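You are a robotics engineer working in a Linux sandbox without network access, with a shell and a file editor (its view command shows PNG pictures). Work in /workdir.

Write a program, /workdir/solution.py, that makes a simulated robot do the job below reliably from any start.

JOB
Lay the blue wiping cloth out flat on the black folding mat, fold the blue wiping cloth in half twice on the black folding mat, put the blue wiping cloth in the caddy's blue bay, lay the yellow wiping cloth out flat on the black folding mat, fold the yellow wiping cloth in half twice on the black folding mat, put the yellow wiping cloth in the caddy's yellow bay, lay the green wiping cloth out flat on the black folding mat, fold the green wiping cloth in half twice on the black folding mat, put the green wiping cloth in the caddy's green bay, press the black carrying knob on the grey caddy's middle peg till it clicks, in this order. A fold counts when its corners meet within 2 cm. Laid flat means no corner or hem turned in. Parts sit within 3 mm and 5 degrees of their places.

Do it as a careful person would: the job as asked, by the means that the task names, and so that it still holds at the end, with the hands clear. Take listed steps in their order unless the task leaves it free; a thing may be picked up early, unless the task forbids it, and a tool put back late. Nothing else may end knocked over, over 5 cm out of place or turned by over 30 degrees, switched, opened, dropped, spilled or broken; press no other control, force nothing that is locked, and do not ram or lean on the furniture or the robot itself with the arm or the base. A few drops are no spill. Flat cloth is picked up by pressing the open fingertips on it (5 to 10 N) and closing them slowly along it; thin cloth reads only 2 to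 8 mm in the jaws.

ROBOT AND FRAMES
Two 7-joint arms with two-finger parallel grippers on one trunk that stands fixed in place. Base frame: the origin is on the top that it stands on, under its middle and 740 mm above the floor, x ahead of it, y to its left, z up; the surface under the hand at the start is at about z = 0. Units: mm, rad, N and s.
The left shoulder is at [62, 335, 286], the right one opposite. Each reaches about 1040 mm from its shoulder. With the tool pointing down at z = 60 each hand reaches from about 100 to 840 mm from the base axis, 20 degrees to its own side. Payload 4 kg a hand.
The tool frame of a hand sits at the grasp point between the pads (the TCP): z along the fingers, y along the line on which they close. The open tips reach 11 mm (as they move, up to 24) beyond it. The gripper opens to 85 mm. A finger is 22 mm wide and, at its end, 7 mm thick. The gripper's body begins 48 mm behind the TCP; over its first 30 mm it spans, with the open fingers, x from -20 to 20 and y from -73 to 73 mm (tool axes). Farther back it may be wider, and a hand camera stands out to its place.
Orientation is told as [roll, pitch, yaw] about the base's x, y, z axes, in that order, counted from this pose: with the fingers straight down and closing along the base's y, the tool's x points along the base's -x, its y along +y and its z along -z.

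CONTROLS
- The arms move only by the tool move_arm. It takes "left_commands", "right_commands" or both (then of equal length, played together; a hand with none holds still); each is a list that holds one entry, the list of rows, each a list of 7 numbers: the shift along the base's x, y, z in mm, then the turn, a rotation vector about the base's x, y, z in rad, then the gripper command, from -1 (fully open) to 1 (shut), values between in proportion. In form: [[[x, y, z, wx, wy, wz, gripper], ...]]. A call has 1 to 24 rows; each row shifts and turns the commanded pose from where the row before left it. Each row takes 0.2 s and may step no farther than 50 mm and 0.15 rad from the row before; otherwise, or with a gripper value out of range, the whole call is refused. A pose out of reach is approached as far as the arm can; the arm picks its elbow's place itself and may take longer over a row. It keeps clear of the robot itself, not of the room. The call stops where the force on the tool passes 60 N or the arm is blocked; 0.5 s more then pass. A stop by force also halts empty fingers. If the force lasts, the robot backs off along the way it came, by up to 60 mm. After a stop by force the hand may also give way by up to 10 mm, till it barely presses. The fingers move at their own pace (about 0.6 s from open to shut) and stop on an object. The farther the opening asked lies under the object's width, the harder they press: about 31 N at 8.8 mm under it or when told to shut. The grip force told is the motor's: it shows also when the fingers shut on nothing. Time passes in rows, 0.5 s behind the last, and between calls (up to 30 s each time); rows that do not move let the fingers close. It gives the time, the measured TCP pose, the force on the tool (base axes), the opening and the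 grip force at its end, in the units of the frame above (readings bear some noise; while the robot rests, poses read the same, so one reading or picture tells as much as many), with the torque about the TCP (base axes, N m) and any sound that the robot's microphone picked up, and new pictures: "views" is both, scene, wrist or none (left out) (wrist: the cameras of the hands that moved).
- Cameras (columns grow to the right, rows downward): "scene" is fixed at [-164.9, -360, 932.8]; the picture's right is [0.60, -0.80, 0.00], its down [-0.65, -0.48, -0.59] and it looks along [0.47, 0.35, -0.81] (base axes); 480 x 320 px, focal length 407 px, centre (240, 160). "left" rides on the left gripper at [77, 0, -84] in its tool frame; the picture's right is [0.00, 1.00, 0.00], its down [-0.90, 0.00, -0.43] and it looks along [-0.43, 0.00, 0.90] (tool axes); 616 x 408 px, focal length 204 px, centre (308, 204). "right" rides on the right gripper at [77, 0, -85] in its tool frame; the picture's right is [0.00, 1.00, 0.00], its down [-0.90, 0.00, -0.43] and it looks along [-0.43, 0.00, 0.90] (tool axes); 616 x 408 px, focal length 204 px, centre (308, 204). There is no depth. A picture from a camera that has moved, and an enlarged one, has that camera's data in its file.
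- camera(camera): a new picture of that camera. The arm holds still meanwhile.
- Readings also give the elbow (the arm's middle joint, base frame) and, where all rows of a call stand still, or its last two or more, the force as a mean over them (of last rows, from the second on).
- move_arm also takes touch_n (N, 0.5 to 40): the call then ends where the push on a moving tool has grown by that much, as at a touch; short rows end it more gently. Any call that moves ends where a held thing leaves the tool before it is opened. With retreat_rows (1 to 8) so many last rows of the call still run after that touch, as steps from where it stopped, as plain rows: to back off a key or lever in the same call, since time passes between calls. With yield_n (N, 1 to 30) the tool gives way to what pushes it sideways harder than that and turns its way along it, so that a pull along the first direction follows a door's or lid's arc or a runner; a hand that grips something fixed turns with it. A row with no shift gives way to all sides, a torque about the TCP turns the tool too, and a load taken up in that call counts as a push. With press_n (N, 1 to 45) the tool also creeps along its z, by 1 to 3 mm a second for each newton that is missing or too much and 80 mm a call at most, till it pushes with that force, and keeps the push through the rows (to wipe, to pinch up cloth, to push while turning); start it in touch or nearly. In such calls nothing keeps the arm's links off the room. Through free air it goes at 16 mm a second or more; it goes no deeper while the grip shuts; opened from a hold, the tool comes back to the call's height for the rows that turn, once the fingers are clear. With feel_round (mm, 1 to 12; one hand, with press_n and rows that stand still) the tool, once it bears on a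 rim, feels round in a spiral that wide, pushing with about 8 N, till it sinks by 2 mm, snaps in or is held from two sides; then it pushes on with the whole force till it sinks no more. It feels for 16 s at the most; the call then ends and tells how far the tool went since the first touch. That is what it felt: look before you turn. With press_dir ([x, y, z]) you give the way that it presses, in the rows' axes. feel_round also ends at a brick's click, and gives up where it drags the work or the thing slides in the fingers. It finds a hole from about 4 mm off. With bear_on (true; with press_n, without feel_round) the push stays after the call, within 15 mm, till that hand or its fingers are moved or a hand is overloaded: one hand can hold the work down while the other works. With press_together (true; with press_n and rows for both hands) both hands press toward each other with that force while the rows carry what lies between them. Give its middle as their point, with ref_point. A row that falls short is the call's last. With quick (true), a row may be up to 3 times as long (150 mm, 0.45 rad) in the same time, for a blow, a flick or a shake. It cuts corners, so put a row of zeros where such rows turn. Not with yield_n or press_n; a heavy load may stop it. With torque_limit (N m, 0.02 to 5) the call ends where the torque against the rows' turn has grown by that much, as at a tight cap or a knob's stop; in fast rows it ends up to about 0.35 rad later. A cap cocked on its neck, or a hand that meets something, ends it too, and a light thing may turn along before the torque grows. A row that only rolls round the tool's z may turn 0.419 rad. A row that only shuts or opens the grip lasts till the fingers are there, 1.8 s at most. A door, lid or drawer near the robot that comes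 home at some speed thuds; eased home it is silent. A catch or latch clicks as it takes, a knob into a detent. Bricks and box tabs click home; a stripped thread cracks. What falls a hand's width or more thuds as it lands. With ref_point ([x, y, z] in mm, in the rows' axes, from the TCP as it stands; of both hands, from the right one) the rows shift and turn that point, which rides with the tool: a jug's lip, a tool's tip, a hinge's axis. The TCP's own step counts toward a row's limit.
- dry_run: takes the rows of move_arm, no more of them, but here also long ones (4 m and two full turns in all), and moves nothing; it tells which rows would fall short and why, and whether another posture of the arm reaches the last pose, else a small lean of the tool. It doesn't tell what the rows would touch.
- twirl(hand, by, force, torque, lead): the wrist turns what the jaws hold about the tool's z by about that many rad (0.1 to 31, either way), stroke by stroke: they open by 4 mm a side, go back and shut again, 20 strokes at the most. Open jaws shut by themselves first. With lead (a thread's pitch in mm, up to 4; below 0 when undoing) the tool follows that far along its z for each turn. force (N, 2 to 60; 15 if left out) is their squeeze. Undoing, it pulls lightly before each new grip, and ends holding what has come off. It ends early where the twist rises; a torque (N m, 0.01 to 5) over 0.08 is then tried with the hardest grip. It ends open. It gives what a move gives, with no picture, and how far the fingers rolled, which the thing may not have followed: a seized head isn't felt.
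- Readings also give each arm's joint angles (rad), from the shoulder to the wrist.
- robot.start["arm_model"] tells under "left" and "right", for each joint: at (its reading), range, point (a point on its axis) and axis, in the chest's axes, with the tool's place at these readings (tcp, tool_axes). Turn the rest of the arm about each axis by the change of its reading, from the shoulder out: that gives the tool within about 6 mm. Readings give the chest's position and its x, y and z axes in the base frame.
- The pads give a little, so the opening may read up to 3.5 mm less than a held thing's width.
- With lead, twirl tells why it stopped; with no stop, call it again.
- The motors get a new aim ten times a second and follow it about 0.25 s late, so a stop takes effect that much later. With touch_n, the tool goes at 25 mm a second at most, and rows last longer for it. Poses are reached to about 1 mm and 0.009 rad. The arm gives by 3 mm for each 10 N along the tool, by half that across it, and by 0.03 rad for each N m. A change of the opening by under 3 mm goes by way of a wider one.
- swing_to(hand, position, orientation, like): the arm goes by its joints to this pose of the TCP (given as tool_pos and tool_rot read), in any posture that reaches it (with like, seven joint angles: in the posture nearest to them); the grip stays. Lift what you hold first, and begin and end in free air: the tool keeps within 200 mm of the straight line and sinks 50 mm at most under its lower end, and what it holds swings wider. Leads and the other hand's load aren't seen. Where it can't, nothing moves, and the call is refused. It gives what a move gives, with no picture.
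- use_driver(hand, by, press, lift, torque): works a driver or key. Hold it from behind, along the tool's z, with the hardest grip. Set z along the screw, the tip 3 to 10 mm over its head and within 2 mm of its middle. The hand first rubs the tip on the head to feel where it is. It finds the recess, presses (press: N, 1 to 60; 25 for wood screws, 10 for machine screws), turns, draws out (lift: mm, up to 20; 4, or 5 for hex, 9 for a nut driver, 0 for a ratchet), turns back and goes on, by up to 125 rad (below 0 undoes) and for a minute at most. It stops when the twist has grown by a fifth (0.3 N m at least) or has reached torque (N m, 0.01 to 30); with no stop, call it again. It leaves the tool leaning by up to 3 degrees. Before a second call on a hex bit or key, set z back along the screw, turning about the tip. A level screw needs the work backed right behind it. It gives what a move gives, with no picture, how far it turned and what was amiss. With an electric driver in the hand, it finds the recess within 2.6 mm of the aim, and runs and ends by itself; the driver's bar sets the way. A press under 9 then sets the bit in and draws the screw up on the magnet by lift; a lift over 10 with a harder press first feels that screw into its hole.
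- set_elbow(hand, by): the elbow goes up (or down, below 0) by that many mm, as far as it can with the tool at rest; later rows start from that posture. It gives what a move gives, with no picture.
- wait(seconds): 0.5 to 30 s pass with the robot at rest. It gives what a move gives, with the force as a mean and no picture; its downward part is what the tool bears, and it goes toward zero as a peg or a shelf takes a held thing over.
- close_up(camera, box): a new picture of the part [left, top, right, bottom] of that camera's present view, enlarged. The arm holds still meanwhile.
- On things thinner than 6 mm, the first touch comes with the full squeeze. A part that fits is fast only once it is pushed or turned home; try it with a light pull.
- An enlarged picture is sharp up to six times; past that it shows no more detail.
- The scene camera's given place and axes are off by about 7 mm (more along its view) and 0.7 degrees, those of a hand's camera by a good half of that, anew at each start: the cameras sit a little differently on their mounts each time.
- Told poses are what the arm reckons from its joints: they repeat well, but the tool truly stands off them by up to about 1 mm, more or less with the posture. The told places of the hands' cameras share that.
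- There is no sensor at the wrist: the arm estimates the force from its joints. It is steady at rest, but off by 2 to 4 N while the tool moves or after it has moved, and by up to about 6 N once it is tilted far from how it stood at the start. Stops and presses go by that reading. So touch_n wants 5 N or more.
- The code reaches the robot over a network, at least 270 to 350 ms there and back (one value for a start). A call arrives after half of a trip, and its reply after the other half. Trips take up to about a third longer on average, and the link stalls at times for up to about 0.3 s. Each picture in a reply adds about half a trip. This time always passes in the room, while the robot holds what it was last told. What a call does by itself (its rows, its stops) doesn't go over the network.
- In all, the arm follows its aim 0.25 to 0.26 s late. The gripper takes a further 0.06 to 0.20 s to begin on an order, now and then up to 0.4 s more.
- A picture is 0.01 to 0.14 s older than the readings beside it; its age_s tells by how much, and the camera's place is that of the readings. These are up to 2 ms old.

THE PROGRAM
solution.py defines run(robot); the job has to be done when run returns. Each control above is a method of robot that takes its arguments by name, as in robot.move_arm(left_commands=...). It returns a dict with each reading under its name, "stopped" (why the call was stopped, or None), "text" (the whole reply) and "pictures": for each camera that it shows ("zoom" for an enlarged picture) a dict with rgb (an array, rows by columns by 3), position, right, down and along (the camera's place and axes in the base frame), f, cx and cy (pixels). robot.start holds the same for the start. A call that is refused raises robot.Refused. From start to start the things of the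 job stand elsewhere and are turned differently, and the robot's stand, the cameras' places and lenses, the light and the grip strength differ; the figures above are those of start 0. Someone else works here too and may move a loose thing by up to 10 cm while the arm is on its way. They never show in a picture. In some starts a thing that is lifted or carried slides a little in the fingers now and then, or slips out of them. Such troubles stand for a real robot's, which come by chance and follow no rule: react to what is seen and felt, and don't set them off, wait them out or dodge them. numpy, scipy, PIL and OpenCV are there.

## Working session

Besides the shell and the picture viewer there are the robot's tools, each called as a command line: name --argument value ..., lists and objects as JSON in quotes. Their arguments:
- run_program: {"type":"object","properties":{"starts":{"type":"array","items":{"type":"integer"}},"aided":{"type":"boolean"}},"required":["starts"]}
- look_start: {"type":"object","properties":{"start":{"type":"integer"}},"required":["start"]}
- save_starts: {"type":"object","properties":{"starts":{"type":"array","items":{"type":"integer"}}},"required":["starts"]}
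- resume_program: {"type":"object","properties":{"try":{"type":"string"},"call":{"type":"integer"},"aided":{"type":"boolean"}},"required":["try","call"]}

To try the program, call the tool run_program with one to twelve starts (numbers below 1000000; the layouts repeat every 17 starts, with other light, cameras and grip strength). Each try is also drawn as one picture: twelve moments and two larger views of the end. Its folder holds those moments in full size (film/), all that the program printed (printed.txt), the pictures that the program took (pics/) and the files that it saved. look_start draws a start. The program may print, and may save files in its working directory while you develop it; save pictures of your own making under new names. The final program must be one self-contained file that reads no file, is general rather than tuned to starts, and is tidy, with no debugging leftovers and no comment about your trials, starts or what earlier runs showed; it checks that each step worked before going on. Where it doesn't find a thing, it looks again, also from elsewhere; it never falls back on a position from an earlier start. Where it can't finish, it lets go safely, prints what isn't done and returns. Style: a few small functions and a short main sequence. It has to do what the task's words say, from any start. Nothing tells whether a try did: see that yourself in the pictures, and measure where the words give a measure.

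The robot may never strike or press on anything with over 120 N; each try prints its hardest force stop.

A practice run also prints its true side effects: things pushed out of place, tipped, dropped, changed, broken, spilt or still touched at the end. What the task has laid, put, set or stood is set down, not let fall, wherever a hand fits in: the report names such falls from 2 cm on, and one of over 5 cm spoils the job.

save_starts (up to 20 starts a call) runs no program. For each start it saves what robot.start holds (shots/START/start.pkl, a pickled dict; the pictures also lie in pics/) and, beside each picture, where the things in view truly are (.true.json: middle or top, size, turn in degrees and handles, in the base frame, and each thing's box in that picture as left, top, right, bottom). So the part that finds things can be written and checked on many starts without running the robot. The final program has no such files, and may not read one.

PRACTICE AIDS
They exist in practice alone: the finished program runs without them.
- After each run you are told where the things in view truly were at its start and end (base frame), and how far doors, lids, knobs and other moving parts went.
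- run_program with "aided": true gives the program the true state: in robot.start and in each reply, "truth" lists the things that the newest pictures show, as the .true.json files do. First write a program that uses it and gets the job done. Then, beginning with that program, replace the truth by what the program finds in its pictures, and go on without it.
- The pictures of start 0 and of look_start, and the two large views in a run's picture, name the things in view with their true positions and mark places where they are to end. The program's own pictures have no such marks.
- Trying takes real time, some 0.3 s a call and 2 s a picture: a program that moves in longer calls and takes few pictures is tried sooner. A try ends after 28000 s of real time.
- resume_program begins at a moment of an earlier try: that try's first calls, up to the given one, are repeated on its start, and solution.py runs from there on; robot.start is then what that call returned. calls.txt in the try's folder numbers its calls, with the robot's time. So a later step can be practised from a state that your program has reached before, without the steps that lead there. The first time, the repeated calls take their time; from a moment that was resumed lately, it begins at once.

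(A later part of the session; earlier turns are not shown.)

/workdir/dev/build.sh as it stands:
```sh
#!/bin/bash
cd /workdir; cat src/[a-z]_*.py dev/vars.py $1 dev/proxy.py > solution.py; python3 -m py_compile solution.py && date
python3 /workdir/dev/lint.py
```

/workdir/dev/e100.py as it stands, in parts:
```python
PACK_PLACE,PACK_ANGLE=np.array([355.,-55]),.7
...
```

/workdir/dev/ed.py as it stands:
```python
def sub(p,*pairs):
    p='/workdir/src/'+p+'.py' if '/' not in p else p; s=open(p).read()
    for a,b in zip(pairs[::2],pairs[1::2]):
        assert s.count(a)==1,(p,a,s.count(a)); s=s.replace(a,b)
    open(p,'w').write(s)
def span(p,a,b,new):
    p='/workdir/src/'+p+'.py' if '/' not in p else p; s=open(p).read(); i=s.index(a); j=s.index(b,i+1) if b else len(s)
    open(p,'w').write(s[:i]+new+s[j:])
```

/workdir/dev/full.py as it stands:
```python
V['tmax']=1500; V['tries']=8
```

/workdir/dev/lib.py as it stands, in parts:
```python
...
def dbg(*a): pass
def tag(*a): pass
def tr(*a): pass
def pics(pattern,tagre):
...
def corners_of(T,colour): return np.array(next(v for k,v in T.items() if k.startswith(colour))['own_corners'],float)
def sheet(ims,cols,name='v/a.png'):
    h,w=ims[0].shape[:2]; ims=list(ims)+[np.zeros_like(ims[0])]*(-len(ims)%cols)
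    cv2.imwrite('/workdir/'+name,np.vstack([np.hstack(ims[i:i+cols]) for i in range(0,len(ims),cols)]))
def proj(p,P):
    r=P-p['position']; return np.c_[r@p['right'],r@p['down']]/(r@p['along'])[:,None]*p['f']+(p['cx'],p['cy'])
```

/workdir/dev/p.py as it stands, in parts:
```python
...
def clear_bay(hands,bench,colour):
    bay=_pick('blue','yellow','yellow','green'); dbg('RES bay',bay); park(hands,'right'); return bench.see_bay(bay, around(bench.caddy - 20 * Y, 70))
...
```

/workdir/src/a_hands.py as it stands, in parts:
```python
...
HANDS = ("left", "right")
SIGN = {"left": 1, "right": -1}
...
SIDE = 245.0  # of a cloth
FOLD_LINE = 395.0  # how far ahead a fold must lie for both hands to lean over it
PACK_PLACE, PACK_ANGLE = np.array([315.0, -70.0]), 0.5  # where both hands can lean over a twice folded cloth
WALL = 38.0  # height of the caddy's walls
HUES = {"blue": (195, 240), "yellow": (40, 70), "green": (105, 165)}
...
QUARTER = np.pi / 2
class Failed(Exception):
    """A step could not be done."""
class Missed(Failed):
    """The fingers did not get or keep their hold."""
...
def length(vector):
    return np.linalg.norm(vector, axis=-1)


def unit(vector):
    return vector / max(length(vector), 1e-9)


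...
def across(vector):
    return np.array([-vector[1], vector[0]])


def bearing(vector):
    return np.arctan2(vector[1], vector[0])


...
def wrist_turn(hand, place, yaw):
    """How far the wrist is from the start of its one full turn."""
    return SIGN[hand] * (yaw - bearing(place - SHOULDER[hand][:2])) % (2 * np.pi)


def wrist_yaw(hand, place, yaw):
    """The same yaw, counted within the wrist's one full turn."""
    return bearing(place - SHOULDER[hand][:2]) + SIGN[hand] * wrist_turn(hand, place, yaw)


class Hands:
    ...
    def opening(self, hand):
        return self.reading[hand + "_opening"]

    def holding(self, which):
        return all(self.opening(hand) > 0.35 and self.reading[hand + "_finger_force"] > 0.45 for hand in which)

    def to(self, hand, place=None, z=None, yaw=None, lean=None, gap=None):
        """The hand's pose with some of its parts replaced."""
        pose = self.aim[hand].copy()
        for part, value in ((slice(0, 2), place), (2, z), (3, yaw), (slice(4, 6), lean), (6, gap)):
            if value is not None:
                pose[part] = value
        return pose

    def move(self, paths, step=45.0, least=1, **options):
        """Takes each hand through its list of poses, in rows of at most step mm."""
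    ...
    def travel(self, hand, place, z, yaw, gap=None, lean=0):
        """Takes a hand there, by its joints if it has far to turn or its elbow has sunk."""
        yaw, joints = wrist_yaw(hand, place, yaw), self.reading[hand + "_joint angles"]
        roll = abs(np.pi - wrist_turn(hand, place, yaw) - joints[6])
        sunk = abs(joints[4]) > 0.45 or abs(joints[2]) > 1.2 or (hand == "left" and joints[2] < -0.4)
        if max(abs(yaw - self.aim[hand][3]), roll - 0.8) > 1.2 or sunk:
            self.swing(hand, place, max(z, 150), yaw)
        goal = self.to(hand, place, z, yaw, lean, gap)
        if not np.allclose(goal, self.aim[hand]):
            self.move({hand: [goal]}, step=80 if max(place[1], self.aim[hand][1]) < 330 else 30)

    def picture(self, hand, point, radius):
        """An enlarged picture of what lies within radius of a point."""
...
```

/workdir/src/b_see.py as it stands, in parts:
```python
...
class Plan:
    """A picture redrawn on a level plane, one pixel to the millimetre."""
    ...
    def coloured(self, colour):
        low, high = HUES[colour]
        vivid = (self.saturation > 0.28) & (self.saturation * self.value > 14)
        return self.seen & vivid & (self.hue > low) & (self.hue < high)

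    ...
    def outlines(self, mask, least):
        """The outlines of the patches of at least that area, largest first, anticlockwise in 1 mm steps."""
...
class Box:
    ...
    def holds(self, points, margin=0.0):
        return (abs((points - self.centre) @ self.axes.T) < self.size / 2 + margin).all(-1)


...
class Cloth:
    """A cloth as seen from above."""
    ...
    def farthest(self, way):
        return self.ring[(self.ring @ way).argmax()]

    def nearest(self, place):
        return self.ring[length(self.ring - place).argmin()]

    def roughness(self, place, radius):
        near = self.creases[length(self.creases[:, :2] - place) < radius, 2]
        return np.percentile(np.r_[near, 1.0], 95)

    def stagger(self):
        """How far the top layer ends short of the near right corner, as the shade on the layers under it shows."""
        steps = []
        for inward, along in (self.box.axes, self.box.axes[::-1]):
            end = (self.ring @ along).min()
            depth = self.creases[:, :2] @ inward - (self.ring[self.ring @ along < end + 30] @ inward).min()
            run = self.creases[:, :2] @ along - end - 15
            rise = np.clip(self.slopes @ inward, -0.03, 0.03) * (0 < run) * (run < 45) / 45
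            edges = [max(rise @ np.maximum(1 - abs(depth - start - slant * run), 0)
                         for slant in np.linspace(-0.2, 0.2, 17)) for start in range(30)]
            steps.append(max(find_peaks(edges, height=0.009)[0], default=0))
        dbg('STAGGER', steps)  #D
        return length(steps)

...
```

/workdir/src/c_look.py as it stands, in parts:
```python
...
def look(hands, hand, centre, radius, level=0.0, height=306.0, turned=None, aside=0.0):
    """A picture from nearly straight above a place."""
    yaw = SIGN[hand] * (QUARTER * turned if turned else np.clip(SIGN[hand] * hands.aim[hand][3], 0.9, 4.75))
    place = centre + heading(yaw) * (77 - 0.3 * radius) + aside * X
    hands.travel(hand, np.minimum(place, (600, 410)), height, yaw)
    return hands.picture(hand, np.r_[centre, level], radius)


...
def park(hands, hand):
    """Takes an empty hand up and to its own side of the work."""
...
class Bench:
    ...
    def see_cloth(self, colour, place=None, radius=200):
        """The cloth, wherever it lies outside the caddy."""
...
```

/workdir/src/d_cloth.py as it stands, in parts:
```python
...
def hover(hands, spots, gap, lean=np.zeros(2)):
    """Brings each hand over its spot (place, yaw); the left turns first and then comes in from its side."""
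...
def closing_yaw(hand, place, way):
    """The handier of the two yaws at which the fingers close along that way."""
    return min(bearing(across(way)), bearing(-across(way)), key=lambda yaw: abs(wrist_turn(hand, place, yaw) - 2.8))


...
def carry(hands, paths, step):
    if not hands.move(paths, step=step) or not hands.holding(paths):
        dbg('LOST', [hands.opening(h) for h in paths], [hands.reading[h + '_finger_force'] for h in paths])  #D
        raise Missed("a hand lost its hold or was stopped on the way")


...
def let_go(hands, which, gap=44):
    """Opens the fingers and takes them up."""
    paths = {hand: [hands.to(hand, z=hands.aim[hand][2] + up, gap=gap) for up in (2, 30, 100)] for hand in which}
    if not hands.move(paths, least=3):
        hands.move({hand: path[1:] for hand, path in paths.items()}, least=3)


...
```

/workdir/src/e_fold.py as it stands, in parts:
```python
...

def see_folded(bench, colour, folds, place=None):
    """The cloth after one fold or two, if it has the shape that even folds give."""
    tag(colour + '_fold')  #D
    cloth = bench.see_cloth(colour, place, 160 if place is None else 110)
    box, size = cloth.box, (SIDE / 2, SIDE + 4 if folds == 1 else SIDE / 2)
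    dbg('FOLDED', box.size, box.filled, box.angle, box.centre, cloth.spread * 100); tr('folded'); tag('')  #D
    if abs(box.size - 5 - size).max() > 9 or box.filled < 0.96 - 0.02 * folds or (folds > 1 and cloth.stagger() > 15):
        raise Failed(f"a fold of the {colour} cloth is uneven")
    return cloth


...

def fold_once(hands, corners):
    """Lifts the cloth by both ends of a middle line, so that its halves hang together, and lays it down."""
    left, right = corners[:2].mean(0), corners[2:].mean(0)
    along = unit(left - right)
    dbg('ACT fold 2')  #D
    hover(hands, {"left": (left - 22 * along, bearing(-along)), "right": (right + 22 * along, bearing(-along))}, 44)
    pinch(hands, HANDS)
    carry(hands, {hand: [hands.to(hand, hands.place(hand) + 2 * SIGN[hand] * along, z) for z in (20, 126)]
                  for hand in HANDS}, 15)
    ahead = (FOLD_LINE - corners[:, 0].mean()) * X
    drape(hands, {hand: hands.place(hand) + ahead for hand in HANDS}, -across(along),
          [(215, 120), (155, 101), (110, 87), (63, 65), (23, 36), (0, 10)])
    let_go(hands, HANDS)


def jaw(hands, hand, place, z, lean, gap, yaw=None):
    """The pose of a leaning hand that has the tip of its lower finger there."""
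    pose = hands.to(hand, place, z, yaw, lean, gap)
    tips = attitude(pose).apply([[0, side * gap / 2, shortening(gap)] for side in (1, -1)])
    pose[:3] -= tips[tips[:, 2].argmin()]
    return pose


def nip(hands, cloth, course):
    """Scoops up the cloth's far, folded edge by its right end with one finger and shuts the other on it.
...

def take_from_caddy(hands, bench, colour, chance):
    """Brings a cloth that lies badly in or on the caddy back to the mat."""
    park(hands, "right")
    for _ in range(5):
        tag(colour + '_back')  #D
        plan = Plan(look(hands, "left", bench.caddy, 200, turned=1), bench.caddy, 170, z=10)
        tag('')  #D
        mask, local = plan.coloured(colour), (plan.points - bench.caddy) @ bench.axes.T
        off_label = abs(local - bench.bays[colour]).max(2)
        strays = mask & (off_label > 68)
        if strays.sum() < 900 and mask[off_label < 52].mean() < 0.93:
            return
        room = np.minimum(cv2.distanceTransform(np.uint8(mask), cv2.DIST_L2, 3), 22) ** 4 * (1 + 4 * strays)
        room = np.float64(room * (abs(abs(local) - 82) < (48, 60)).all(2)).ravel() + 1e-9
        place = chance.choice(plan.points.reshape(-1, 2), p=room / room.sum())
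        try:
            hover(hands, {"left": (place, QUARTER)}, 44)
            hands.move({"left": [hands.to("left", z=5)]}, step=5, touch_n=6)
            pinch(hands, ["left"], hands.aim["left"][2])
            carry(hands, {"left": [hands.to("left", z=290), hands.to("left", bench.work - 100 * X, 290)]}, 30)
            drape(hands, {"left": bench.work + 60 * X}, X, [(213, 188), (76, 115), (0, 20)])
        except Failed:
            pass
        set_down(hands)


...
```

```bash
cd /workdir; grep -h -B7 "FAILED.*measured one" runs/091_start39/log.txt | cut -c1-200 | head -18; cat src/c_look.py | sed -n '1,146p'; cat src/f_knob.py
```

```text
   TRUTH yellow up [[334,446,45],[321,447,44],[332,434,36],[335,442,37]] open 0.08 top 154 spread 17 c [274,440,93] t 738
#266 [1346] t=742.9 move_  l=[276,294,35] y-3.1 F[1,5,7] o=2.4/28.2 e[310,242]
#267 [1358] t=747.2 move_  l=[276,289,132] y-3.1 F[1,0,0] o=20.0/0.1 e[208,308]
   TRUTH yellow laid [[341,396,7],[330,398,8],[339,401,5],[341,400,6]] open 0.26 top 20 spread 11 c [279,344,7] t 747
#268 [1360] t=750.1 move_  l=[278,271,87] y-3.1 F[0,0,-2] o=0.0/23.8 e[207,372]
   TEXT the left upper arm leant on something, up to 40 N
   TEXT stopped in row 7 (left hand): the arm was blocked (upper arm on something outside); the commanded pose is now the measured one
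   FAILED a move was stopped: stopped in row 7 (left hand): the arm was blocked (upper arm on something outside); the commanded pose is now the measured one
--
   TRUTH yellow up [[328,434,37],[317,449,48],[321,449,50],[317,422,39]] open 0.08 top 159 spread 27 c [267,438,96] t 1483
#531 [2927] t=1487.7 move_  l=[277,293,34] y-3.1 F[1,2,2] o=2.4/28.6 e[311,244]
#532 [2936] t=1490.3 move_  l=[277,292,133] y-3.1 F[2,0,0] o=20.0/0.0 e[212,311]
   TRUTH yellow laid [[338,398,9],[323,395,14],[324,396,16],[329,401,5]] open 0.27 top 23 spread 15 c [272,341,8] t 1490
#533 [2938] t=1493.2 move_  l=[277,270,87] y-3.1 F[1,0,0] o=0.0/21.5 e[204,372]
   TEXT the left upper arm leant on something, up to 50 N
   TEXT stopped in row 7 (left hand): the arm was blocked (upper arm on something outside); the commanded pose is now the measured one
   FAILED a move was stopped: stopped in row 7 (left hand): the arm was blocked (upper arm on something outside); the commanded pose is now the measured one


# ---------------------------------------------------------------- looking about

def look(hands, hand, centre, radius, level=0.0, height=306.0, turned=None, aside=0.0):
    """A picture from nearly straight above a place."""
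    yaw = SIGN[hand] * (QUARTER * turned if turned else np.clip(SIGN[hand] * hands.aim[hand][3], 0.9, 4.75))
    place = centre + heading(yaw) * (77 - 0.3 * radius) + aside * X
    hands.travel(hand, np.minimum(place, (600, 410)), height, yaw)
    return hands.picture(hand, np.r_[centre, level], radius)


def search(what, places, find):
    """Looks at one place after the other till the thing is found."""
    for place in places:
        found = find(np.array(place, float))
        if found is not None:
            return found
    raise Failed(f"{what} was not found")


def around(centre, reach):
    return [centre + reach * way for way in (0, X, -X, -Y, 0.3 * Y)]


def park(hands, hand):
    """Takes an empty hand up and to its own side of the work."""
    place, shoulder = np.array([420.0, 200.0 if hand == "left" else -400.0]), SHOULDER[hand][:2]
    if hands.aim[hand][2] < 100:
        hands.move({hand: [hands.to(hand, z=110)]})
    if length(hands.place("left") - hands.place("right")) < 190:
        hands.move({hand: [hands.to(hand, hands.place(hand) + 130 * SIGN[hand] * Y)]})
    if SIGN[hand] * (place - hands.place(hand))[1] > 1:
        yaw = hands.aim[hand][3] + bearing(place - shoulder) - bearing(hands.place(hand) - shoulder)
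        hands.travel(hand, place, 200, yaw)


def calibrate(hands, hand, centre, radius, level, height, find):
    """Sees one thing from three poses, which tells how the camera sits on the hand."""
    terms, places = [], []
    for turned, aside in ((3, 0), (1, 0.35 * height), (1, -0.35 * height)):
        picture = look(hands, hand, centre, radius, level, height, turned, aside)
        found, eye = find(picture), picture["position"]
        if found is None:
            return None
        slope = (found - eye[:2]) / (eye[2] - level)
        terms.append(np.c_[np.eye(2), np.c_[np.eye(2), slope] @ attitude(hands.measured(hand)).as_matrix()])
        places.append(found)
    solution = np.linalg.lstsq(np.vstack(terms), np.concatenate(places), rcond=None)[0]
    dbg('CALIB', hand, np.round(solution, 1).tolist().__str__())  #D
    if length(solution[2:]) > 30:
        return None
    hands.camera_error[hand][0] += solution[2:]
    return solution[:2]


def calibrate_near(hands, hand, mat):
    """Sees a corner of the mat from near by, where a camera that sits askew errs otherwise than from afar."""
    corner = mat.centre + mat.size / 2 @ mat.axes
    plan = Plan(look(hands, hand, corner, 22, 2, 80, 1), corner, 22, z=2)
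    for ring in plan.outlines(plan.dark(), 100)[:1]:
        miss = ring.max(0) - corner
        dbg('NEAR', miss, corner)  #D
        if length(miss) < 10:
            hands.camera_error[hand][1] += attitude(hands.measured(hand)).inv().apply([*miss, 0])


class Bench:
    """Where the mat and the caddy stand."""

    def __init__(self, hands):
        self.hands, self.knob, self.stowed = hands, None, []
        hands.swing("left", np.array([420.0, 220.0]), 280, QUARTER)
        hands.swing("right", np.array([400.0, -200.0]), 306, -QUARTER)
        tag('mat')  #D
        rough = search("the mat", around(np.array([340.0, -100.0]), 90), self.see_mat)
        middle = search("the mat's middle", around(rough.centre, 20), lambda place: calibrate(
            hands, "right", place, 220, 2, 306, lambda picture: getattr(find_mat(picture, place), "centre", None)))
        self.mat = search("the mat", around(middle, 20), self.see_mat)
        self.work = self.mat.centre + np.clip([360, -85] - self.mat.centre, -12, [25, 10])
        dbg('MAT', self.mat.centre, self.mat.size)  #D
        calibrate_near(hands, "right", self.mat)
        park(hands, "right")
        tag('caddy')  #D
        self.caddy = search("the caddy", around(np.array([360.0, 220.0]), 80), self.see_caddy)
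        search("the peg", around(self.caddy, 10), lambda place: calibrate(
            hands, "left", place, 40, WALL, 130, lambda picture: find_peg(picture, place, 40)))

    def straddles(self, place, way):
        """Whether fingers that close across this way would jam the cloth against the mat's edge."""
        return self.mat.holds(place + 28 * across(way)) != self.mat.holds(place - 28 * across(way))

    def see_mat(self, place):
        return find_mat(look(self.hands, "right", place, 240, turned=1), place)

    def see_caddy(self, place):
        """The caddy's middle, which lies between the two bays that are farthest apart."""
        plan = Plan(look(self.hands, "left", place, 240, turned=1), place)
        labels = [find_label(plan, colour) for colour in HUES]
        if None in labels:
            return None
        pairs = itertools.combinations([label.centre for label in labels], 2)
        middle = np.mean(max(pairs, key=lambda pair: length(pair[0] - pair[1])), axis=0)
        self.bays = {colour: label.axes @ (label.centre - middle) for colour, label in zip(HUES, labels)}
        self.axes = labels[0].axes
        return middle

    def see_bay(self, colour, places, height=306.0):
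        """A bay's label, which also tells where the caddy stands by now."""
        label = search(f"the {colour} bay", places, lambda place: find_label(
            Plan(look(self.hands, "left", place, 220, height=height, turned=1), place), colour))
        self.caddy, self.axes = label.centre - self.bays[colour] @ label.axes, label.axes
        return label

    def see_knob(self):
        """The knob, measured from near by; it is looked for from afar unless it still stands where it was."""
        def measure(rough):
            return None if rough is None else find_knob(look(self.hands, "left", rough, 55, 51, 150, 1), rough, 55)

        def find(place):
            taken = [self.caddy + self.bays[colour] @ self.axes for colour in self.stowed]
            return measure(find_knob(look(self.hands, "left", place, 230, turned=1), place, 230, taken))

        park(self.hands, "right")
        self.knob = measure(self.knob)
        if self.knob is None:
            self.knob = search("the knob", around(self.caddy + 40 * X, 120), find)
        return self.knob

    def see_peg(self):
        self.caddy = search("the peg", around(self.caddy, 70), lambda place: find_peg(
            look(self.hands, "left", place, 50, WALL, 130, 1), place, 50))
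        return self.caddy

    def see_cloth(self, colour, place=None, radius=200):
        """The cloth, wherever it lies outside the caddy."""
        def find(place, radius=240, again=True):
            plan = Plan(look(self.hands, "right", place, radius), place, radius + 20)
            outside = abs(plan.points - self.caddy).max(2) > 160
            rings = plan.outlines(plan.coloured(colour) & outside, 1500)
            cloth = Cloth(plan, rings[0]) if rings else None
            return find(cloth.centre, again=False) if cloth and again and not cloth.whole else cloth

        park(self.hands, "left")
        elsewhere = around(self.mat.centre - 280 * Y, 100) + around(self.mat.centre, 100)
        return find(self.work if place is None else place, radius) or search(f"the {colour} cloth", elsewhere, find)


# ---------------------------------------------------------------- the knob

def over_knob(hands, place, z, gap):
    """The left hand's pose for a knob at that place; it leans so that the elbow keeps off the room's wall."""
    return hands.to("left", place + 2 * Y, z, QUARTER, 0.27 * Y, gap)


def has_knob(hands):
    return 31 < hands.opening("left") < 39


def pick_knob(hands, bench):
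    for _ in range(4):
        tag('knob', 'black carry')  #D
        knob = bench.see_knob()
        dbg('KNOB', knob); tr('knob'); tag('')  #D
        hands.move({"left": [over_knob(hands, knob, z, 56) for z in (100, 62)]})
        if hands.move({"left": [over_knob(hands, knob, 40, 56)]}, step=5, touch_n=10) or hands.aim["left"][2] < 44:
            hands.move({"left": [hands.to("left", gap=0)]}, least=3)
            hands.move({"left": [hands.to("left", z=110)]}, step=25)
            if has_knob(hands):
                return
        let_go(hands, ["left"], 56)
        bench.knob = None
    raise Failed("the knob could not be picked up")


def lower_knob(hands, place, above, lowest):
    """Brings the knob over a place and down till it bears on something."""
    hands.move({"left": [over_knob(hands, place, z, 0) for z in (110, above)]}, step=25)
    hands.move({"left": [hands.to("left", z=lowest)]}, step=3, touch_n=6)


def stand_knob_aside(hands, bench):
    """Stands the held knob in the bay that has no label."""
    bench.knob = bench.caddy - sum(bench.bays.values()) @ bench.axes
    lower_knob(hands, bench.knob, 55, 36)
    let_go(hands, ["left"], 56)


def clear_bay(hands, bench, colour):
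    """Finds a bay, and takes the knob out of it if it stands there."""
    for _ in range(4):
        tag('bay')  #D
        knob = bench.see_knob()
        if abs(bench.axes @ (knob - bench.caddy) - bench.bays[colour]).max() > 82:
            return bench.see_bay(colour, around(bench.caddy - 20 * Y, 70))
        pick_knob(hands, bench)
        stand_knob_aside(hands, bench)
        tag('', colour)  #D
    raise Failed(f"the knob is in the {colour} bay")


def press_knob_on(hands, bench):
    """Sets the knob on the peg and presses till the click is heard."""
    for _ in range(5):
        pick_knob(hands, bench)
        tag('peg')  #D
        peg = bench.see_peg()
        dbg('PEG', peg); tag('')  #D
        hands.clicked = False
        lower_knob(hands, peg, 100, 72)
        for options in ({"press_n": 25, "feel_round": 6}, {"press_n": 40, "feel_round": 10}):
            if has_knob(hands) and not hands.clicked:
                hands.move({"left": [hands.measured("left")]}, least=3, press_dir=[0, 0, -1], **options)
        tr('felt')  #D
        if hands.clicked:
            return let_go(hands, ["left"], 60)
        hands.move({"left": [hands.to("left", z=110)]}, step=5)
        if has_knob(hands):
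            stand_knob_aside(hands, bench)
    raise Failed("the knob did not click onto the peg")


# ---------------------------------------------------------------- the job

def run(robot):
    hands, chance = Hands(robot), np.random.default_rng(0)
    to_do = [f"folding and stowing the {colour} cloth" for colour in HUES] + ["pressing the knob on"]
    try:
        bench = Bench(hands)
        for colour in V['colours']:
            put_away(hands, bench, colour, chance)
            bench.stowed.append(colour)
            to_do.pop(0)
        press_knob_on(hands, bench)
        dbg('DONE'); tag('final'); look(hands, "left", bench.caddy, 190, turned=1)  #D
    except (Failed, Stuck, robot.Refused) as trouble:
        print(f"Stopped: {trouble}. Not done: {', '.join(to_do)}.")
        with contextlib.suppress(Failed, Stuck, robot.Refused):
            set_down(hands)
```

```bash
cd /workdir; cp -r src src_bak_0635
cat > /tmp/ed1.py <<'E'
exec(open('dev/ed.py').read())
span('e_fold','def see_folded','def fold_once','''def see_folded(bench, colour, folds):
    """The cloth after one fold or two, if it has the shape that even folds give."""
    tag(colour + '_fold')  #D
    cloth = bench.see_cloth(colour, radius=160)
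    box, size = cloth.box, (SIDE / 2, SIDE + 4 if folds == 1 else SIDE / 2)
    dbg('FOLDED', box.size, box.filled, box.angle, box.centre, cloth.spread * 100); tr('folded'); tag('')  #D
    if (abs(box.size - 5 - size).max() > 9 or box.filled < 0.96 - 0.02 * folds
            or (folds > 1 and cloth.stagger(Y - X) > 15)):
        raise Failed(f"a fold of the {colour} cloth is uneven")
    return cloth


def see_corner(hands, hand, colour, guess, outward):
    """The cloth's corner near a guess, as the hand sees it from where it is."""
    tag('corner')  #D
    plan = Plan(hands.picture(hand, np.r_[guess, 4], 45), guess, 45)
    tag('')  #D
    for ring in plan.outlines(plan.coloured(colour), 200):
        dbg('CORNER', ring[(ring @ outward).argmax()], guess); tr('corner')  #D
        return ring[(ring @ outward).argmax()]
    raise Failed(f"a corner of the {colour} cloth is not where it was")


''')
span('e_fold','def nip','def take_from_caddy','''def nip(hands, hand, edge, inward, tilt, misses):
    """Scoops up a folded edge with one finger and shuts the other on it; tilting keeps thick layers from shearing."""
    low, deeper = max(3.3 - misses, 1.5), 4 * min(misses, 3)
    course = ((-12, 25, 30, 0), (-12, low, 30, 0), (3, low, 30, 0), (3, low, 30, 0), (9, 10, 26, 0.5),
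              (12, 11, 22, 1), (14, 10, 0, 1), (14, 10, 0, 1))
    hover(hands, {hand: (edge, closing_yaw(hand, edge, inward))}, 30, 0.3 * inward)
    hands.move({hand: [jaw(hands, hand, edge + (ahead + deeper * (ahead > 0)) * inward, z - part * deeper / 4,
                           (0.3 + part * tilt) * inward, gap) for ahead, z, gap, part in course]}, least=3)
    dbg('GRIP', hands.opening(hand)); tr('grip')  #D
    if not hands.holding([hand]):
        let_go(hands, [hand], 16)
        raise Missed("the fingers did not get the fold")


def pat(hands, hand, places, z, lean):
    """Presses the cloth down at these places with the shut fingers."""
    hands.move({hand: [hands.to(hand, place, z + up, lean=lean, gap=0)
                       for place in places for up in (50, 14, 0, 0, 50)]}, least=2)


def clamp(hands, hand, cloth, colour, side, along, entry, place):
    """Takes all layers of an edge that runs toward the side, where the other hand holds and raises it.

    The lower finger goes in under it, and slides along to its place; both are measured from the free end."""
    other = HANDS[hand == "left"]
    nipped, corner, lean = hands.place(other), cloth.farthest(-side - along) + 8 * side, 0.75 * along
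    carry(hands, {other: [hands.to(other, nipped - 12 * side + 10 * along, 70, lean=-0.6 * side - 0.25 * along)]}, 15)
    hands.travel(hand, corner + 45 * side - 30 * along, 70, bearing(side), 60, lean)
    corner, yaw = see_corner(hands, hand, colour, corner, -side - along), hands.aim[hand][3]
    entry, place = (corner + offset * side + 22 * along for offset in (entry, place))
    hands.move({hand: [jaw(hands, hand, entry - 40 * along, 11, lean, 60, yaw - 0.35 * SIGN[hand])]}, step=20)
    hands.move({hand: [jaw(hands, hand, entry, 11, lean, 60), jaw(hands, hand, place, 11, lean, 60, yaw)]}, step=8)
    hands.move({hand: [jaw(hands, hand, place, 11, lean, gap) for gap in (45, 30, 15, 0, 0)],
                other: [hands.to(other, nipped + (8 - 0.3 * z) * side + 8 * along, z) for z in (55, 42, 30, 20, 15)]},
               least=2)
    let_go(hands, [other], 30)
    hands.move({other: [hands.to(other, nipped + 80 * side + 80 * along, 160, lean=0)]})
    dbg('CLAMP', hands.opening(hand), hands.place(hand)); tr('clamp')  #D
    if not hands.holding([hand]):
        raise Missed("the fingers did not get round the layers")


def fold_again(hands, bench, colour, misses):
    """Takes the strip's right end over onto its left end, corner on corner."""
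    strip = see_folded(bench, colour, 1)
    side, along = strip.box.axes
    nip(hands, "left", strip.nearest(strip.farthest(side - along) + 22 * along + 10 * side), -side, 0, misses)
    clamp(hands, "right", strip, colour, side, along, 56, 24)
    hands.travel("left", np.array([560.0, 280.0]), 200, QUARTER)
    carry(hands, {"right": [hands.to("right", hands.place("right") + ahead * along, z, lean=lean * along) for ahead, z, lean
                            in ((20, 55, 0.75), (72, 85, 0.5), (122, 80, 0.2), (168, 58, -0.2))]}, 15)
    above = hands.to("right", gap=20)
    corner = see_corner(hands, "right", colour, strip.farthest(along - side), along - side)
    end = corner + 33 * side - 18 * along
    carry(hands, {"right": [hands.to("right", end - back * along, z, lean=lean * along)
                            for back, z, lean in ((30, 55, -0.2), (0, 14, -0.5))]}, 15)
    dbg('END', end); tr('end')  #D
    hands.move({"right": [hands.to("right", end + ahead * along, z, gap=20)
                          for ahead, z in ((0, 14), (25, 25), (40, 90))] + [above]}, least=3)
    overshoot = see_corner(hands, "right", colour, corner, along - side) - corner
    dbg('OVER', overshoot); tr('end')  #D
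    if max(overshoot @ along, -overshoot @ side) > 14:
        raise Failed(f"the second fold of the {colour} cloth went too far")
    pat(hands, "right", [end + 12 * along + aside * side for aside in (0, -22)], 7, 0)


def stow(hands, bench, colour, misses):
    """Takes the folded cloth by both its far folds and draws it over a wall into its bay, which keeps the layers taut."""
    label = clear_bay(hands, bench, colour)
    pack = see_folded(bench, colour, 2)
    side, along = pack.box.axes
    way = -label.axes[0] if bench.bays[colour][0] > 0 else label.axes[1]
    if colour == 'blue' and V['minus']: way = -label.axes[0]  #D
    dbg('ACT stow', 'xy'[int(way[1] > .5)])  #D
    hands.travel("left", pack.centre + 100 * side + 240 * along, 150, bearing(-along))
    nip(hands, "right", pack.farthest(side - along), unit(along - side), 0.6, misses)
    clamp(hands, "left", pack, colour, -along, -side, 66, 58)
    carry(hands, {"left": [hands.to("left", hands.place("left") - back * side, z, lean=-lean * side)
                           for back, z, lean in ((25, 60, 0.75), (60, 120, 0.6), (80, 175, 0.4))]}, 15)
    park(hands, "right")
    middle, beyond = label.centre + 4 * across(way), 112 if bench.bays[colour][1] > 0 else 130
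    course = [hands.to("left", middle + ahead * way, z, wrist_yaw("left", middle, bearing(across(way))), lean * way)
              for ahead, z, lean in ((beyond, 175, 0.7), (beyond, 135, 0.7), (80, 124, 0.7), (56, 105, 0.7),
                                     (16, 72, 0.7), (-16, 36, 0.65), (-30, 12, 0.45))]
    carry(hands, {"left": course[:2]}, 20)
    tr('up')  #D
    carry(hands, {"left": course[2:]}, 12)
    let_go(hands, ["left"], 20)
    tr('laid')  #D
    pat(hands, "left", [middle - 48 * way, middle + 54 * way - 50 * across(way)], 11, 0.45 * way)
    check_stowed(hands, colour, label, way - across(way))


def check_stowed(hands, colour, label, outward):
    """The folded cloth must cover the label, lettering and all, and still be square, with its corners together."""
    tag(colour + '_bay')  #D
    plan = Plan(look(hands, "left", label.centre, 130, height=240, turned=1), label.centre, 130, z=10)
    mask = plan.coloured(colour)
    rings, covered = plan.outlines(mask, 5000), mask[label.holds(plan.points, -8)].mean()
    cloth = Cloth(plan, rings[0]) if rings else None
    tr('bay'); tag('')  #D
    if rings: cloth.stagger(outward); dbg('STOWED', cloth.box.size, cloth.box.filled, cloth.box.centre - label.centre, covered, cloth.roughness(label.centre, 90))  #D
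    if not (cloth and covered > 0.97 and label.holds(cloth.ring, 22).all() and cloth.box.size.max() < 140
            and cloth.box.filled > 0.905 and cloth.stagger(outward) < 18):
        raise Failed(f"the {colour} cloth does not lie folded in its bay")


''')
sub('b_see','''    def stagger(self):
        """How far the top layer ends short of the near right corner, as the shade on the layers under it shows."""
        steps = []
        for inward, along in (self.box.axes, self.box.axes[::-1]):''','''    def stagger(self, outward):
        """How far the top layer ends short of that corner, as the shade on the layers under it shows."""
        steps, axes = [], -np.sign(self.box.axes @ outward)[:, None] * self.box.axes
        for inward, along in (axes, axes[::-1]):''')
sub('a_hands','''PACK_PLACE, PACK_ANGLE = np.array([315.0, -70.0]), 0.5  # where both hands can lean over a twice folded cloth
''','','''        roll = abs(np.pi - wrist_turn(hand, place, yaw) - joints[6])
''','''        roll = np.pi - wrist_turn(hand, place, yaw) - joints[6]
        toward_wall = hand == "left" and roll > 1 and place[1] > 100
''','''if max(abs(yaw - self.aim[hand][3]), roll - 0.8) > 1.2 or sunk:''','''if abs(yaw - self.aim[hand][3]) > 1.2 or abs(roll) > 2 or toward_wall or sunk:''')
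E
python3 /tmp/ed1.py; cat > dev/vars.py <<'E'

V = dict(colours=['blue', 'yellow', 'green'], rounds=20, tries=1, tmax=1000, minus=0)
def _pick(*a): return a[_RNG.integers(len(a))]
def vary_lay():
    if _ST['t'] > V['tmax']: raise TimeoutError
def vary_fold(): pass
E
grep -n "V\[" src/*.py | cut -c1-150; dev/build.sh dev/full.py; cat dev/lib.py; grep -h -A14 "ACT stow" runs/091_start46/log.txt | grep "^#" | cut -c1-120 | sed -n 1,9p; grep -h -A1 -B2 "TRUTH.* up " runs/091_start46/log.txt | grep "^#.* l=" | grep -v " r=" | cut -c1-120 | head
```

```text
src/d_cloth.py:327:    for _ in range(V['rounds']):
src/e_fold.py:123:    if colour == 'blue' and V['minus']: way = -label.axes[0]  #D
src/e_fold.py:201:    for _ in range(V['tries']):
src/f_knob.py:84:        for colour in V['colours']:
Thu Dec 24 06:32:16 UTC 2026
import glob,sys,pickle,numpy as np,cv2,re
src=''.join(open(f).read() for f in sorted(glob.glob('/workdir/src/[a-z]_*.py')))
exec(src)
def dbg(*a): pass
def tag(*a): pass
def tr(*a): pass
def pics(pattern,tagre):
    for d in sorted(glob.glob('/workdir/runs/'+pattern+'*')):
        try: rec=pickle.load(open(d+'/log.pkl','rb'))
        except Exception: continue
        T={}
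        for n,t,r in rec:
            T.update({x['name']:x for x in r.get('truth') or []})
            if r['pictures'] and re.search(tagre,t):
                p=dict(r['pictures']['zoom']); im=cv2.imread(f'{d}/c{n:03d}_{t}.jpg')
                if im is None: continue
                p['rgb']=im[:,:,::-1]
                for k in ('position','right','down','along'): p[k]=np.array(p[k],float)
                yield d.split('/')[-1],n,t,p,dict(T),r
def corners_of(T,colour): return np.array(next(v for k,v in T.items() if k.startswith(colour))['own_corners'],float)
def sheet(ims,cols,name='v/a.png'):
    h,w=ims[0].shape[:2]; ims=list(ims)+[np.zeros_like(ims[0])]*(-len(ims)%cols)
    cv2.imwrite('/workdir/'+name,np.vstack([np.hstack(ims[i:i+cols]) for i in range(0,len(ims),cols)]))
def proj(p,P):
    r=P-p['position']; return np.c_[r@p['right'],r@p['down']]/(r@p['along'])[:,None]*p['f']+(p['cx'],p['cy'])
#125 [539] t=357.7 swing  l=[461,207,174] y-1.6 F[-1,0,2] o=29.7/0.0 e[216,262]
#126 [541] t=359.8 move_  r=[412,-98,112] y-2.4 F[-1,0,0] o=29.7/0.0 e[292,-288]
#127 [561] t=366.2 move_  r=[409,-95,26] y-2.4 F[-2,-1,1] o=1.9/11.0 e[430,-409]
#128 [575] t=368.9 move_  r=[382,-82,90] y-2.5 F[-1,-2,0] o=1.9/11.2 e[338,-444]
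#129 [585] t=371.5 move_  l=[451,-27,91] y-1.6 F[-1,0,0] o=60.8/0.1 e[383,125]
#130 [586] t=371.5 close corner 
#131 [590] t=373.9 move_  l=[417,-30,44] y-1.9 F[-1,2,2] o=60.8/0.2 e[403,126]
#132 [598] t=376.6 move_  l=[376,-32,45] y-1.6 F[0,0,0] o=60.8/0.1 e[381,112]
#133 [612] t=379.4 move_  l=[402,-33,28] y-1.6 F[-3,-2,1] o=2.4/21.3 e[395,111] r=[384,-97,35] y-2.5 F[-1,1,3] o=2.4/11.
#37 [93] t=106.7 move_  l=[300,51,409] y1.3 F[-2,2,0] o=44.0/0.1 e[121,309]
#139 [695] t=397.8 move_  l=[280,261,154] y-3.1 F[0,0,0] o=2.4/20.3 e[200,203]
#140 [718] t=402.6 move_  l=[280,125,34] y-3.1 F[0,2,1] o=3.2/21.1 e[251,120]
#246 [1303] t=694.0 move_  l=[279,426,194] y3.1 F[0,0,0] o=2.7/12.6 e[131,299]
#247 [1308] t=695.2 move_  l=[279,427,153] y-3.1 F[-1,0,0] o=2.7/13.0 e[180,273]
#248 [1333] t=699.9 move_  l=[279,292,34] y-3.1 F[-1,1,1] o=2.7/13.0 e[265,188]
#374 [2048] t=1042.5 move_  l=[540,166,154] y-1.6 F[-3,1,0] o=2.4/21.0 e[159,135]
#375 [2071] t=1047.3 move_  l=[405,166,34] y-1.6 F[0,0,2] o=2.7/20.7 e[185,85]
#387 [2154] t=1086.5 move_  l=[258,-85,310] y1.6 F[-2,1,1] o=4.3/21.1 e[164,211]
#388 [2161] t=1088.5 move_  l=[207,-84,211] y1.6 F[-2,2,0] o=4.3/20.6 e[163,190]
```

```bash
cd /workdir; cat > dev/t31.py <<'E'
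exec(open('/workdir/dev/lib.py').read())
rows=[]
for pat in sys.argv[1:]:
  for d,n,t,p,T,r in pics(pat,'_fold|_bay'):
    col=t.split('_')[0]; c=corners_of(T,col); sp=length(c[:,None]-c).max()
    if sp>120: continue
    ctr=np.array(next(v for k,v in T.items() if k.startswith(col))['centre'][:2],float)
    plan=Plan(p,ctr,130,z=10) if 'bay' in t else Plan(p,ctr,180)
    rings=plan.outlines(plan.coloured(col),1500); cl=Cloth(plan,rings[0])
    rows.append((t.split('_')[1],sp,f"{d[-2:]}{col[0]} {sp:.0f}/{length(c[:,None,:2]-c[:,:2]).max():.0f} s{cl.stagger(c[:,:2].mean(0)-ctr):.0f} f{cl.box.filled*100:.0f} {cl.box.size.max():.0f}"))
for k in ('fold','bay'): print(k,' | '.join(r[2] for r in sorted(rows) if r[0]==k))
E
python3 dev/t31.py 091
```

```text
fold 34g 6/4 s6 f97 130 | 46b 7/7 s12 f95 132 | 42g 7/6 s6 f96 127 | 37y 8/8 s6 f96 132 | 46g 8/5 s8 f96 128 | 44b 8/6 s6 f97 129 | 34g 9/8 s8 f96 131 | 46y 9/7 s6 f96 130 | 49g 9/9 s12 f95 127 | 39y 9/9 s8 f96 127 | 43b 9/8 s12 f95 132 | 34y 10/10 s13 f96 132 | 48g 10/2 s6 f95 128 | 38y 10/8 s13 f96 129 | 38b 10/10 s14 f95 128 | 43g 11/9 s6 f96 132 | 39b 12/11 s10 f95 128 | 38g 12/6 s16 f95 128 | 48y 13/11 s8 f96 132 | 39y 13/12 s13 f96 127 | 39y 14/12 s10 f96 128 | 37b 15/10 s6 f96 132 | 43y 15/14 s12 f97 130 | 44y 15/10 s7 f94 133 | 42b 15/15 s12 f95 130 | 35y 16/8 s7 f96 128 | 49y 17/17 s16 f94 133 | 35b 17/10 s6 f95 132 | 37g 18/18 s16 f92 134 | 48b 19/9 s6 f97 130 | 44g 22/17 s17 f96 127 | 34b 23/19 s21 f94 135 | 49b 27/26 s16 f95 130 | 46g 27/27 s6 f95 130 | 42y 30/30 s22 f93 133
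bay 46y 6/5 s7 f96 130 | 49g 6/4 s4 f95 124 | 46b 6/6 s14 f96 126 | 37y 7/6 s7 f96 129 | 43b 9/8 s17 f94 126 | 44b 9/7 s17 f97 128 | 34y 10/9 s21 f92 141 | 48y 12/12 s24 f95 126 | 37b 13/9 s15 f95 130 | 43y 15/14 s20 f95 133 | 38y 15/14 s17 f92 138 | 38g 16/10 s21 f93 137 | 44y 16/9 s6 f96 128 | 48b 17/12 s9 f95 130 | 35b 19/14 s14 f96 129 | 37g 19/12 s32 f91 134 | 42b 19/19 s10 f93 132 | 34g 20/17 s18 f88 150 | 34b 20/17 s16 f93 134 | 49y 21/21 s22 f93 136 | 38b 22/22 s29 f90 141 | 34g 23/14 s19 f92 150 | 46g 30/29 s30 f92 141 | 42y 30/29 s38 f95 133 | 49b 32/32 s20 f94 128 | 43g 33/33 s15 f95 124 | 44g 41/41 s20 f91 142 | 48g 44/37 s26 f91 143 | 46g 47/47 s27 f95 137 | 42g 58/58 s19 f92 143 | 39b 59/59 s12 f91 132 | 35y 85/85 s16 f80 153 | 39y 92/92 s22 f75 157
```

```bash
cd /workdir; cat dev/p.py; sed -n '1,46p;118,184p' src/b_see.py; cat > dev/t32.py <<'E'
exec(open('/workdir/dev/lib.py').read())
rows=[]
for pat in sys.argv[1:]:
  for d,n,t,p,T,r in pics(pat,'_bay'):
    col=t.split('_')[0]; c=corners_of(T,col); sp=length(c[:,None]-c).max()
    im=np.uint8(255*(p['rgb'][:,:,::-1]/255.)**.7).copy()
    for u in proj(p,c): cv2.circle(im,tuple(int(v) for v in u),3,(0,0,255),-1)
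    ctr=np.array(next(v for k,v in T.items() if k.startswith(col))['centre'],float); u=proj(p,np.array([ctr,ctr+(92,0,0)])); h=int(length(u[1]-u[0]))
    im=cv2.resize(cv2.getRectSubPix(im,(2*h,2*h),tuple(u[0])),(200,200),interpolation=cv2.INTER_AREA); cv2.putText(im,f'{d[-2:]} {sp:.0f}',(2,14),0,.5,(0,0,0),2)
    rows.append((sp,len(rows),im))
sheet([r[2] for r in sorted(rows)][3:31],7)
E
python3 dev/t32.py 091
```

```text
V['tmax']=420; V['colours']=['blue']; V['tries']=2
def press_knob_on(h,b): raise TimeoutError
def take_from_caddy(*a): pass
_stow=stow
def clear_bay(hands,bench,colour):
    bay=_pick('blue','yellow','yellow','green'); dbg('RES bay',bay); park(hands,'right'); return bench.see_bay(bay, around(bench.caddy - 20 * Y, 70))
def stow(hands,bench,colour,misses):
    def cs(): return np.array(true('blue')['own_corners'],float)
    def sp(): return int(np.linalg.norm(cs()[:,None]-cs(),axis=2).max())
    for trial in range(0 if misses else 4):
        if _ST['t']>450: break
        tag('p'); pack=bench.see_cloth('blue',PACK_PLACE,110); tag('')
        if length(pack.box.centre-PACK_PLACE)>18 or abs(pack.box.angle-.5)>.2:
            slide(hands, pack.box.centre, (pack.box.angle + 0.3) % QUARTER - 0.3); pack=bench.see_cloth('blue',PACK_PLACE,110)
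        s0=sp(); c0=np.array(true('blue')['centre'])
        try:
            nip(hands,pack,pack_nip()); g=hands.opening('left')
            hands.move({'left':[hands.to('left',hands.place('left')+a*pack.box.axes[0],z,gap=16) for a,z in ((0,13),(30,16),(40,90))]},least=3)
        except Missed: g=0
        dbg('RES',V['nip'],g,s0,c0[:2],pack.box.angle)
    _stow(hands,bench,colour,misses)


# ---------------------------------------------------------------- seeing

class Plan:
    """A picture redrawn on a level plane, one pixel to the millimetre."""

    def __init__(self, picture, centre, half=260, z=4.0):
        self.picture, self.origin = picture, centre - half
        x, y = np.meshgrid(*(start + np.arange(2 * half) for start in self.origin))
        self.points = np.dstack([x, y])
        rays = np.dstack([x, y, np.full_like(x, z)]) - picture["position"]
        slopes = rays @ np.c_[picture["right"], picture["down"]] / np.maximum(rays @ picture["along"], 1)[..., None]
        pixels = (picture["f"] * slopes + (picture["cx"] - 0.5, picture["cy"] - 0.5)).astype(np.float32)
        above_fingers = slopes[..., 1] < 0.16
        self.seen = ((pixels >= 0) & (pixels <= picture["rgb"].shape[1::-1])).all(2) & above_fingers
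        rgb = cv2.remap(np.float32(picture["rgb"]), pixels, None, cv2.INTER_LINEAR, borderMode=cv2.BORDER_REPLICATE)
        rgb = cv2.GaussianBlur(rgb, (0, 0), 0.6)
        greys = rgb[self.seen & (np.ptp(rgb, axis=2) < 0.3 * rgb.max(2))]
        cast = np.median(greys / greys.mean(1, keepdims=True), axis=0) if len(greys) else 1.0
        self.rgb = np.float32(rgb / cast)
        self.hue, self.saturation, self.value = cv2.split(cv2.cvtColor(self.rgb, cv2.COLOR_RGB2HSV))

    def coloured(self, colour):
        low, high = HUES[colour]
        vivid = (self.saturation > 0.28) & (self.saturation * self.value > 14)
        return self.seen & vivid & (self.hue > low) & (self.hue < high)

    def dark(self):
        return self.seen & (self.value < 0.55 * np.percentile(self.value[self.seen], 75)) & (self.saturation < 0.3)

    def outlines(self, mask, least):
        """The outlines of the patches of at least that area, largest first, anticlockwise in 1 mm steps."""
        mask = cv2.morphologyEx(np.uint8(mask), cv2.MORPH_CLOSE, np.ones((3, 3), np.uint8))
        mask = cv2.morphologyEx(mask, cv2.MORPH_OPEN, np.ones((3, 3), np.uint8))
        found = cv2.findContours(mask, cv2.RETR_EXTERNAL, cv2.CHAIN_APPROX_NONE)[0]
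        rings = []
        for contour in sorted(found, key=cv2.contourArea, reverse=True):
            if cv2.contourArea(contour) > least:
                ring = gaussian_filter1d(contour[::-1, 0] + self.origin, 1.0, axis=0, mode="wrap")
                along = np.cumsum(length(ring - np.roll(ring, 1, 0)))
                rings.append(np.column_stack([np.interp(np.arange(along[-1]), along, part, period=along[-1])
                                              for part in ring.T]))
        return rings




def fit_line(points):
    middle = points.mean(0)
    way = np.linalg.svd(points - middle, full_matrices=False)[2][0]
    way *= np.sign(way @ (points[-1] - points[0]))
    return middle, way, abs(cross(points - middle, way)).max()


def meeting_point(ring, index, offsets):
    """Where the outline's stretches on both sides of a point would meet, their directions, and how bent they are."""
    (p, u, bent_p), (q, v, bent_q) = (fit_line(ring.take(index + side * offsets, 0, mode="wrap")) for side in (1, -1))
    return p + u * cross(q - p, v) / max(cross(u, v), 0.1), u, v, max(bent_p, bent_q)


class Corner:
    """A bend in a cloth's outline, and how much it looks like one of the cloth's own corners."""

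    def __init__(self, cloth, index, turns):
        ring = cloth.ring
        meeting, u, v, bent = meeting_point(ring, index, np.arange(3, 21))
        blunt, angle = length(ring - meeting).min(), np.degrees(np.arccos(np.clip(u @ v, -1, 1)))
        self.index, self.point = index, meeting if blunt < 4 else ring[index]
        runs = [9 + np.argmax(np.r_[abs(turns.take(index + side * np.arange(9, 240), mode="wrap")) > 0.42, True])
                for side in (1, -1)]
        doubt = (min(abs(angle - 87) / 14, 2.0 if angle < 87 else 5.0) + max(blunt - 2, 0) / 3 + bent
                 + 8 * cloth.roughness(ring[index], 42) + 40 / (min(runs) + 20))
        self.trust = 1 / (1 + np.exp(doubt - 3))
        ideal, u, v, _ = meeting_point(ring, index, np.arange(45, 100))
        self.inward, near = unit(u + v), ring.take(index + np.arange(-60, 61), 0, mode="wrap")
        depths = (near - ideal) @ self.inward
        self.missing = depths.min()
        self.sharp = 68 < angle < 112 and blunt < 4 and self.missing < 11
        front = near[depths < self.missing + 7].mean(0)
        self.front = self.point if self.sharp else front - ((front - ideal) @ self.inward - self.missing) * self.inward
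        self.ideal = self.point if self.sharp else ideal
        self.feat = [angle, blunt, self.missing, length(ideal - self.point)]  #D


class Cloth:
    """A cloth as seen from above."""

    def __init__(self, plan, ring):
        self.ring, self.box, self.spread = ring, Box(ring), area(ring) / SIDE ** 2
        mask = cv2.fillPoly(np.zeros(plan.seen.shape, np.uint8), [np.int32(np.round(ring - plan.origin))], 1)
        self.centre = plan.points[mask > 0].mean(0)
        self.whole = plan.seen[cv2.dilate(mask, np.ones((5, 5))) > 0].all()
        weight, inner = np.float32(cv2.erode(mask, np.ones((3, 3)))), cv2.erode(mask, np.ones((7, 7))) > 0
        fine, coarse = (cv2.GaussianBlur(np.log(plan.rgb + 15) * weight[..., None], (0, 0), blur)[inner]
                        / cv2.GaussianBlur(weight, (0, 0), blur)[inner][:, None] for blur in (1.2, 4))
        self.creases = np.c_[plan.points[inner], abs(fine - coarse).max(1)]
        self.slopes = np.dstack(np.gradient(cv2.GaussianBlur(np.log(plan.value + 15), (0, 0), 0.8))[::-1])[inner]
        before, after = ring - np.roll(ring, 8, 0), np.roll(ring, -8, 0) - ring
        turns = np.arctan2(cross(before, after), (before * after).sum(1))
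        self.corners = [Corner(self, i, turns) for i in np.flatnonzero(turns > 0.5)
                        if turns[i] >= turns.take(range(i - 9, i + 10), mode="wrap").max()]

    def farthest(self, way):
        return self.ring[(self.ring @ way).argmax()]

    def nearest(self, place):
        return self.ring[length(self.ring - place).argmin()]

    def roughness(self, place, radius):
        near = self.creases[length(self.creases[:, :2] - place) < radius, 2]
        return np.percentile(np.r_[near, 1.0], 95)
```

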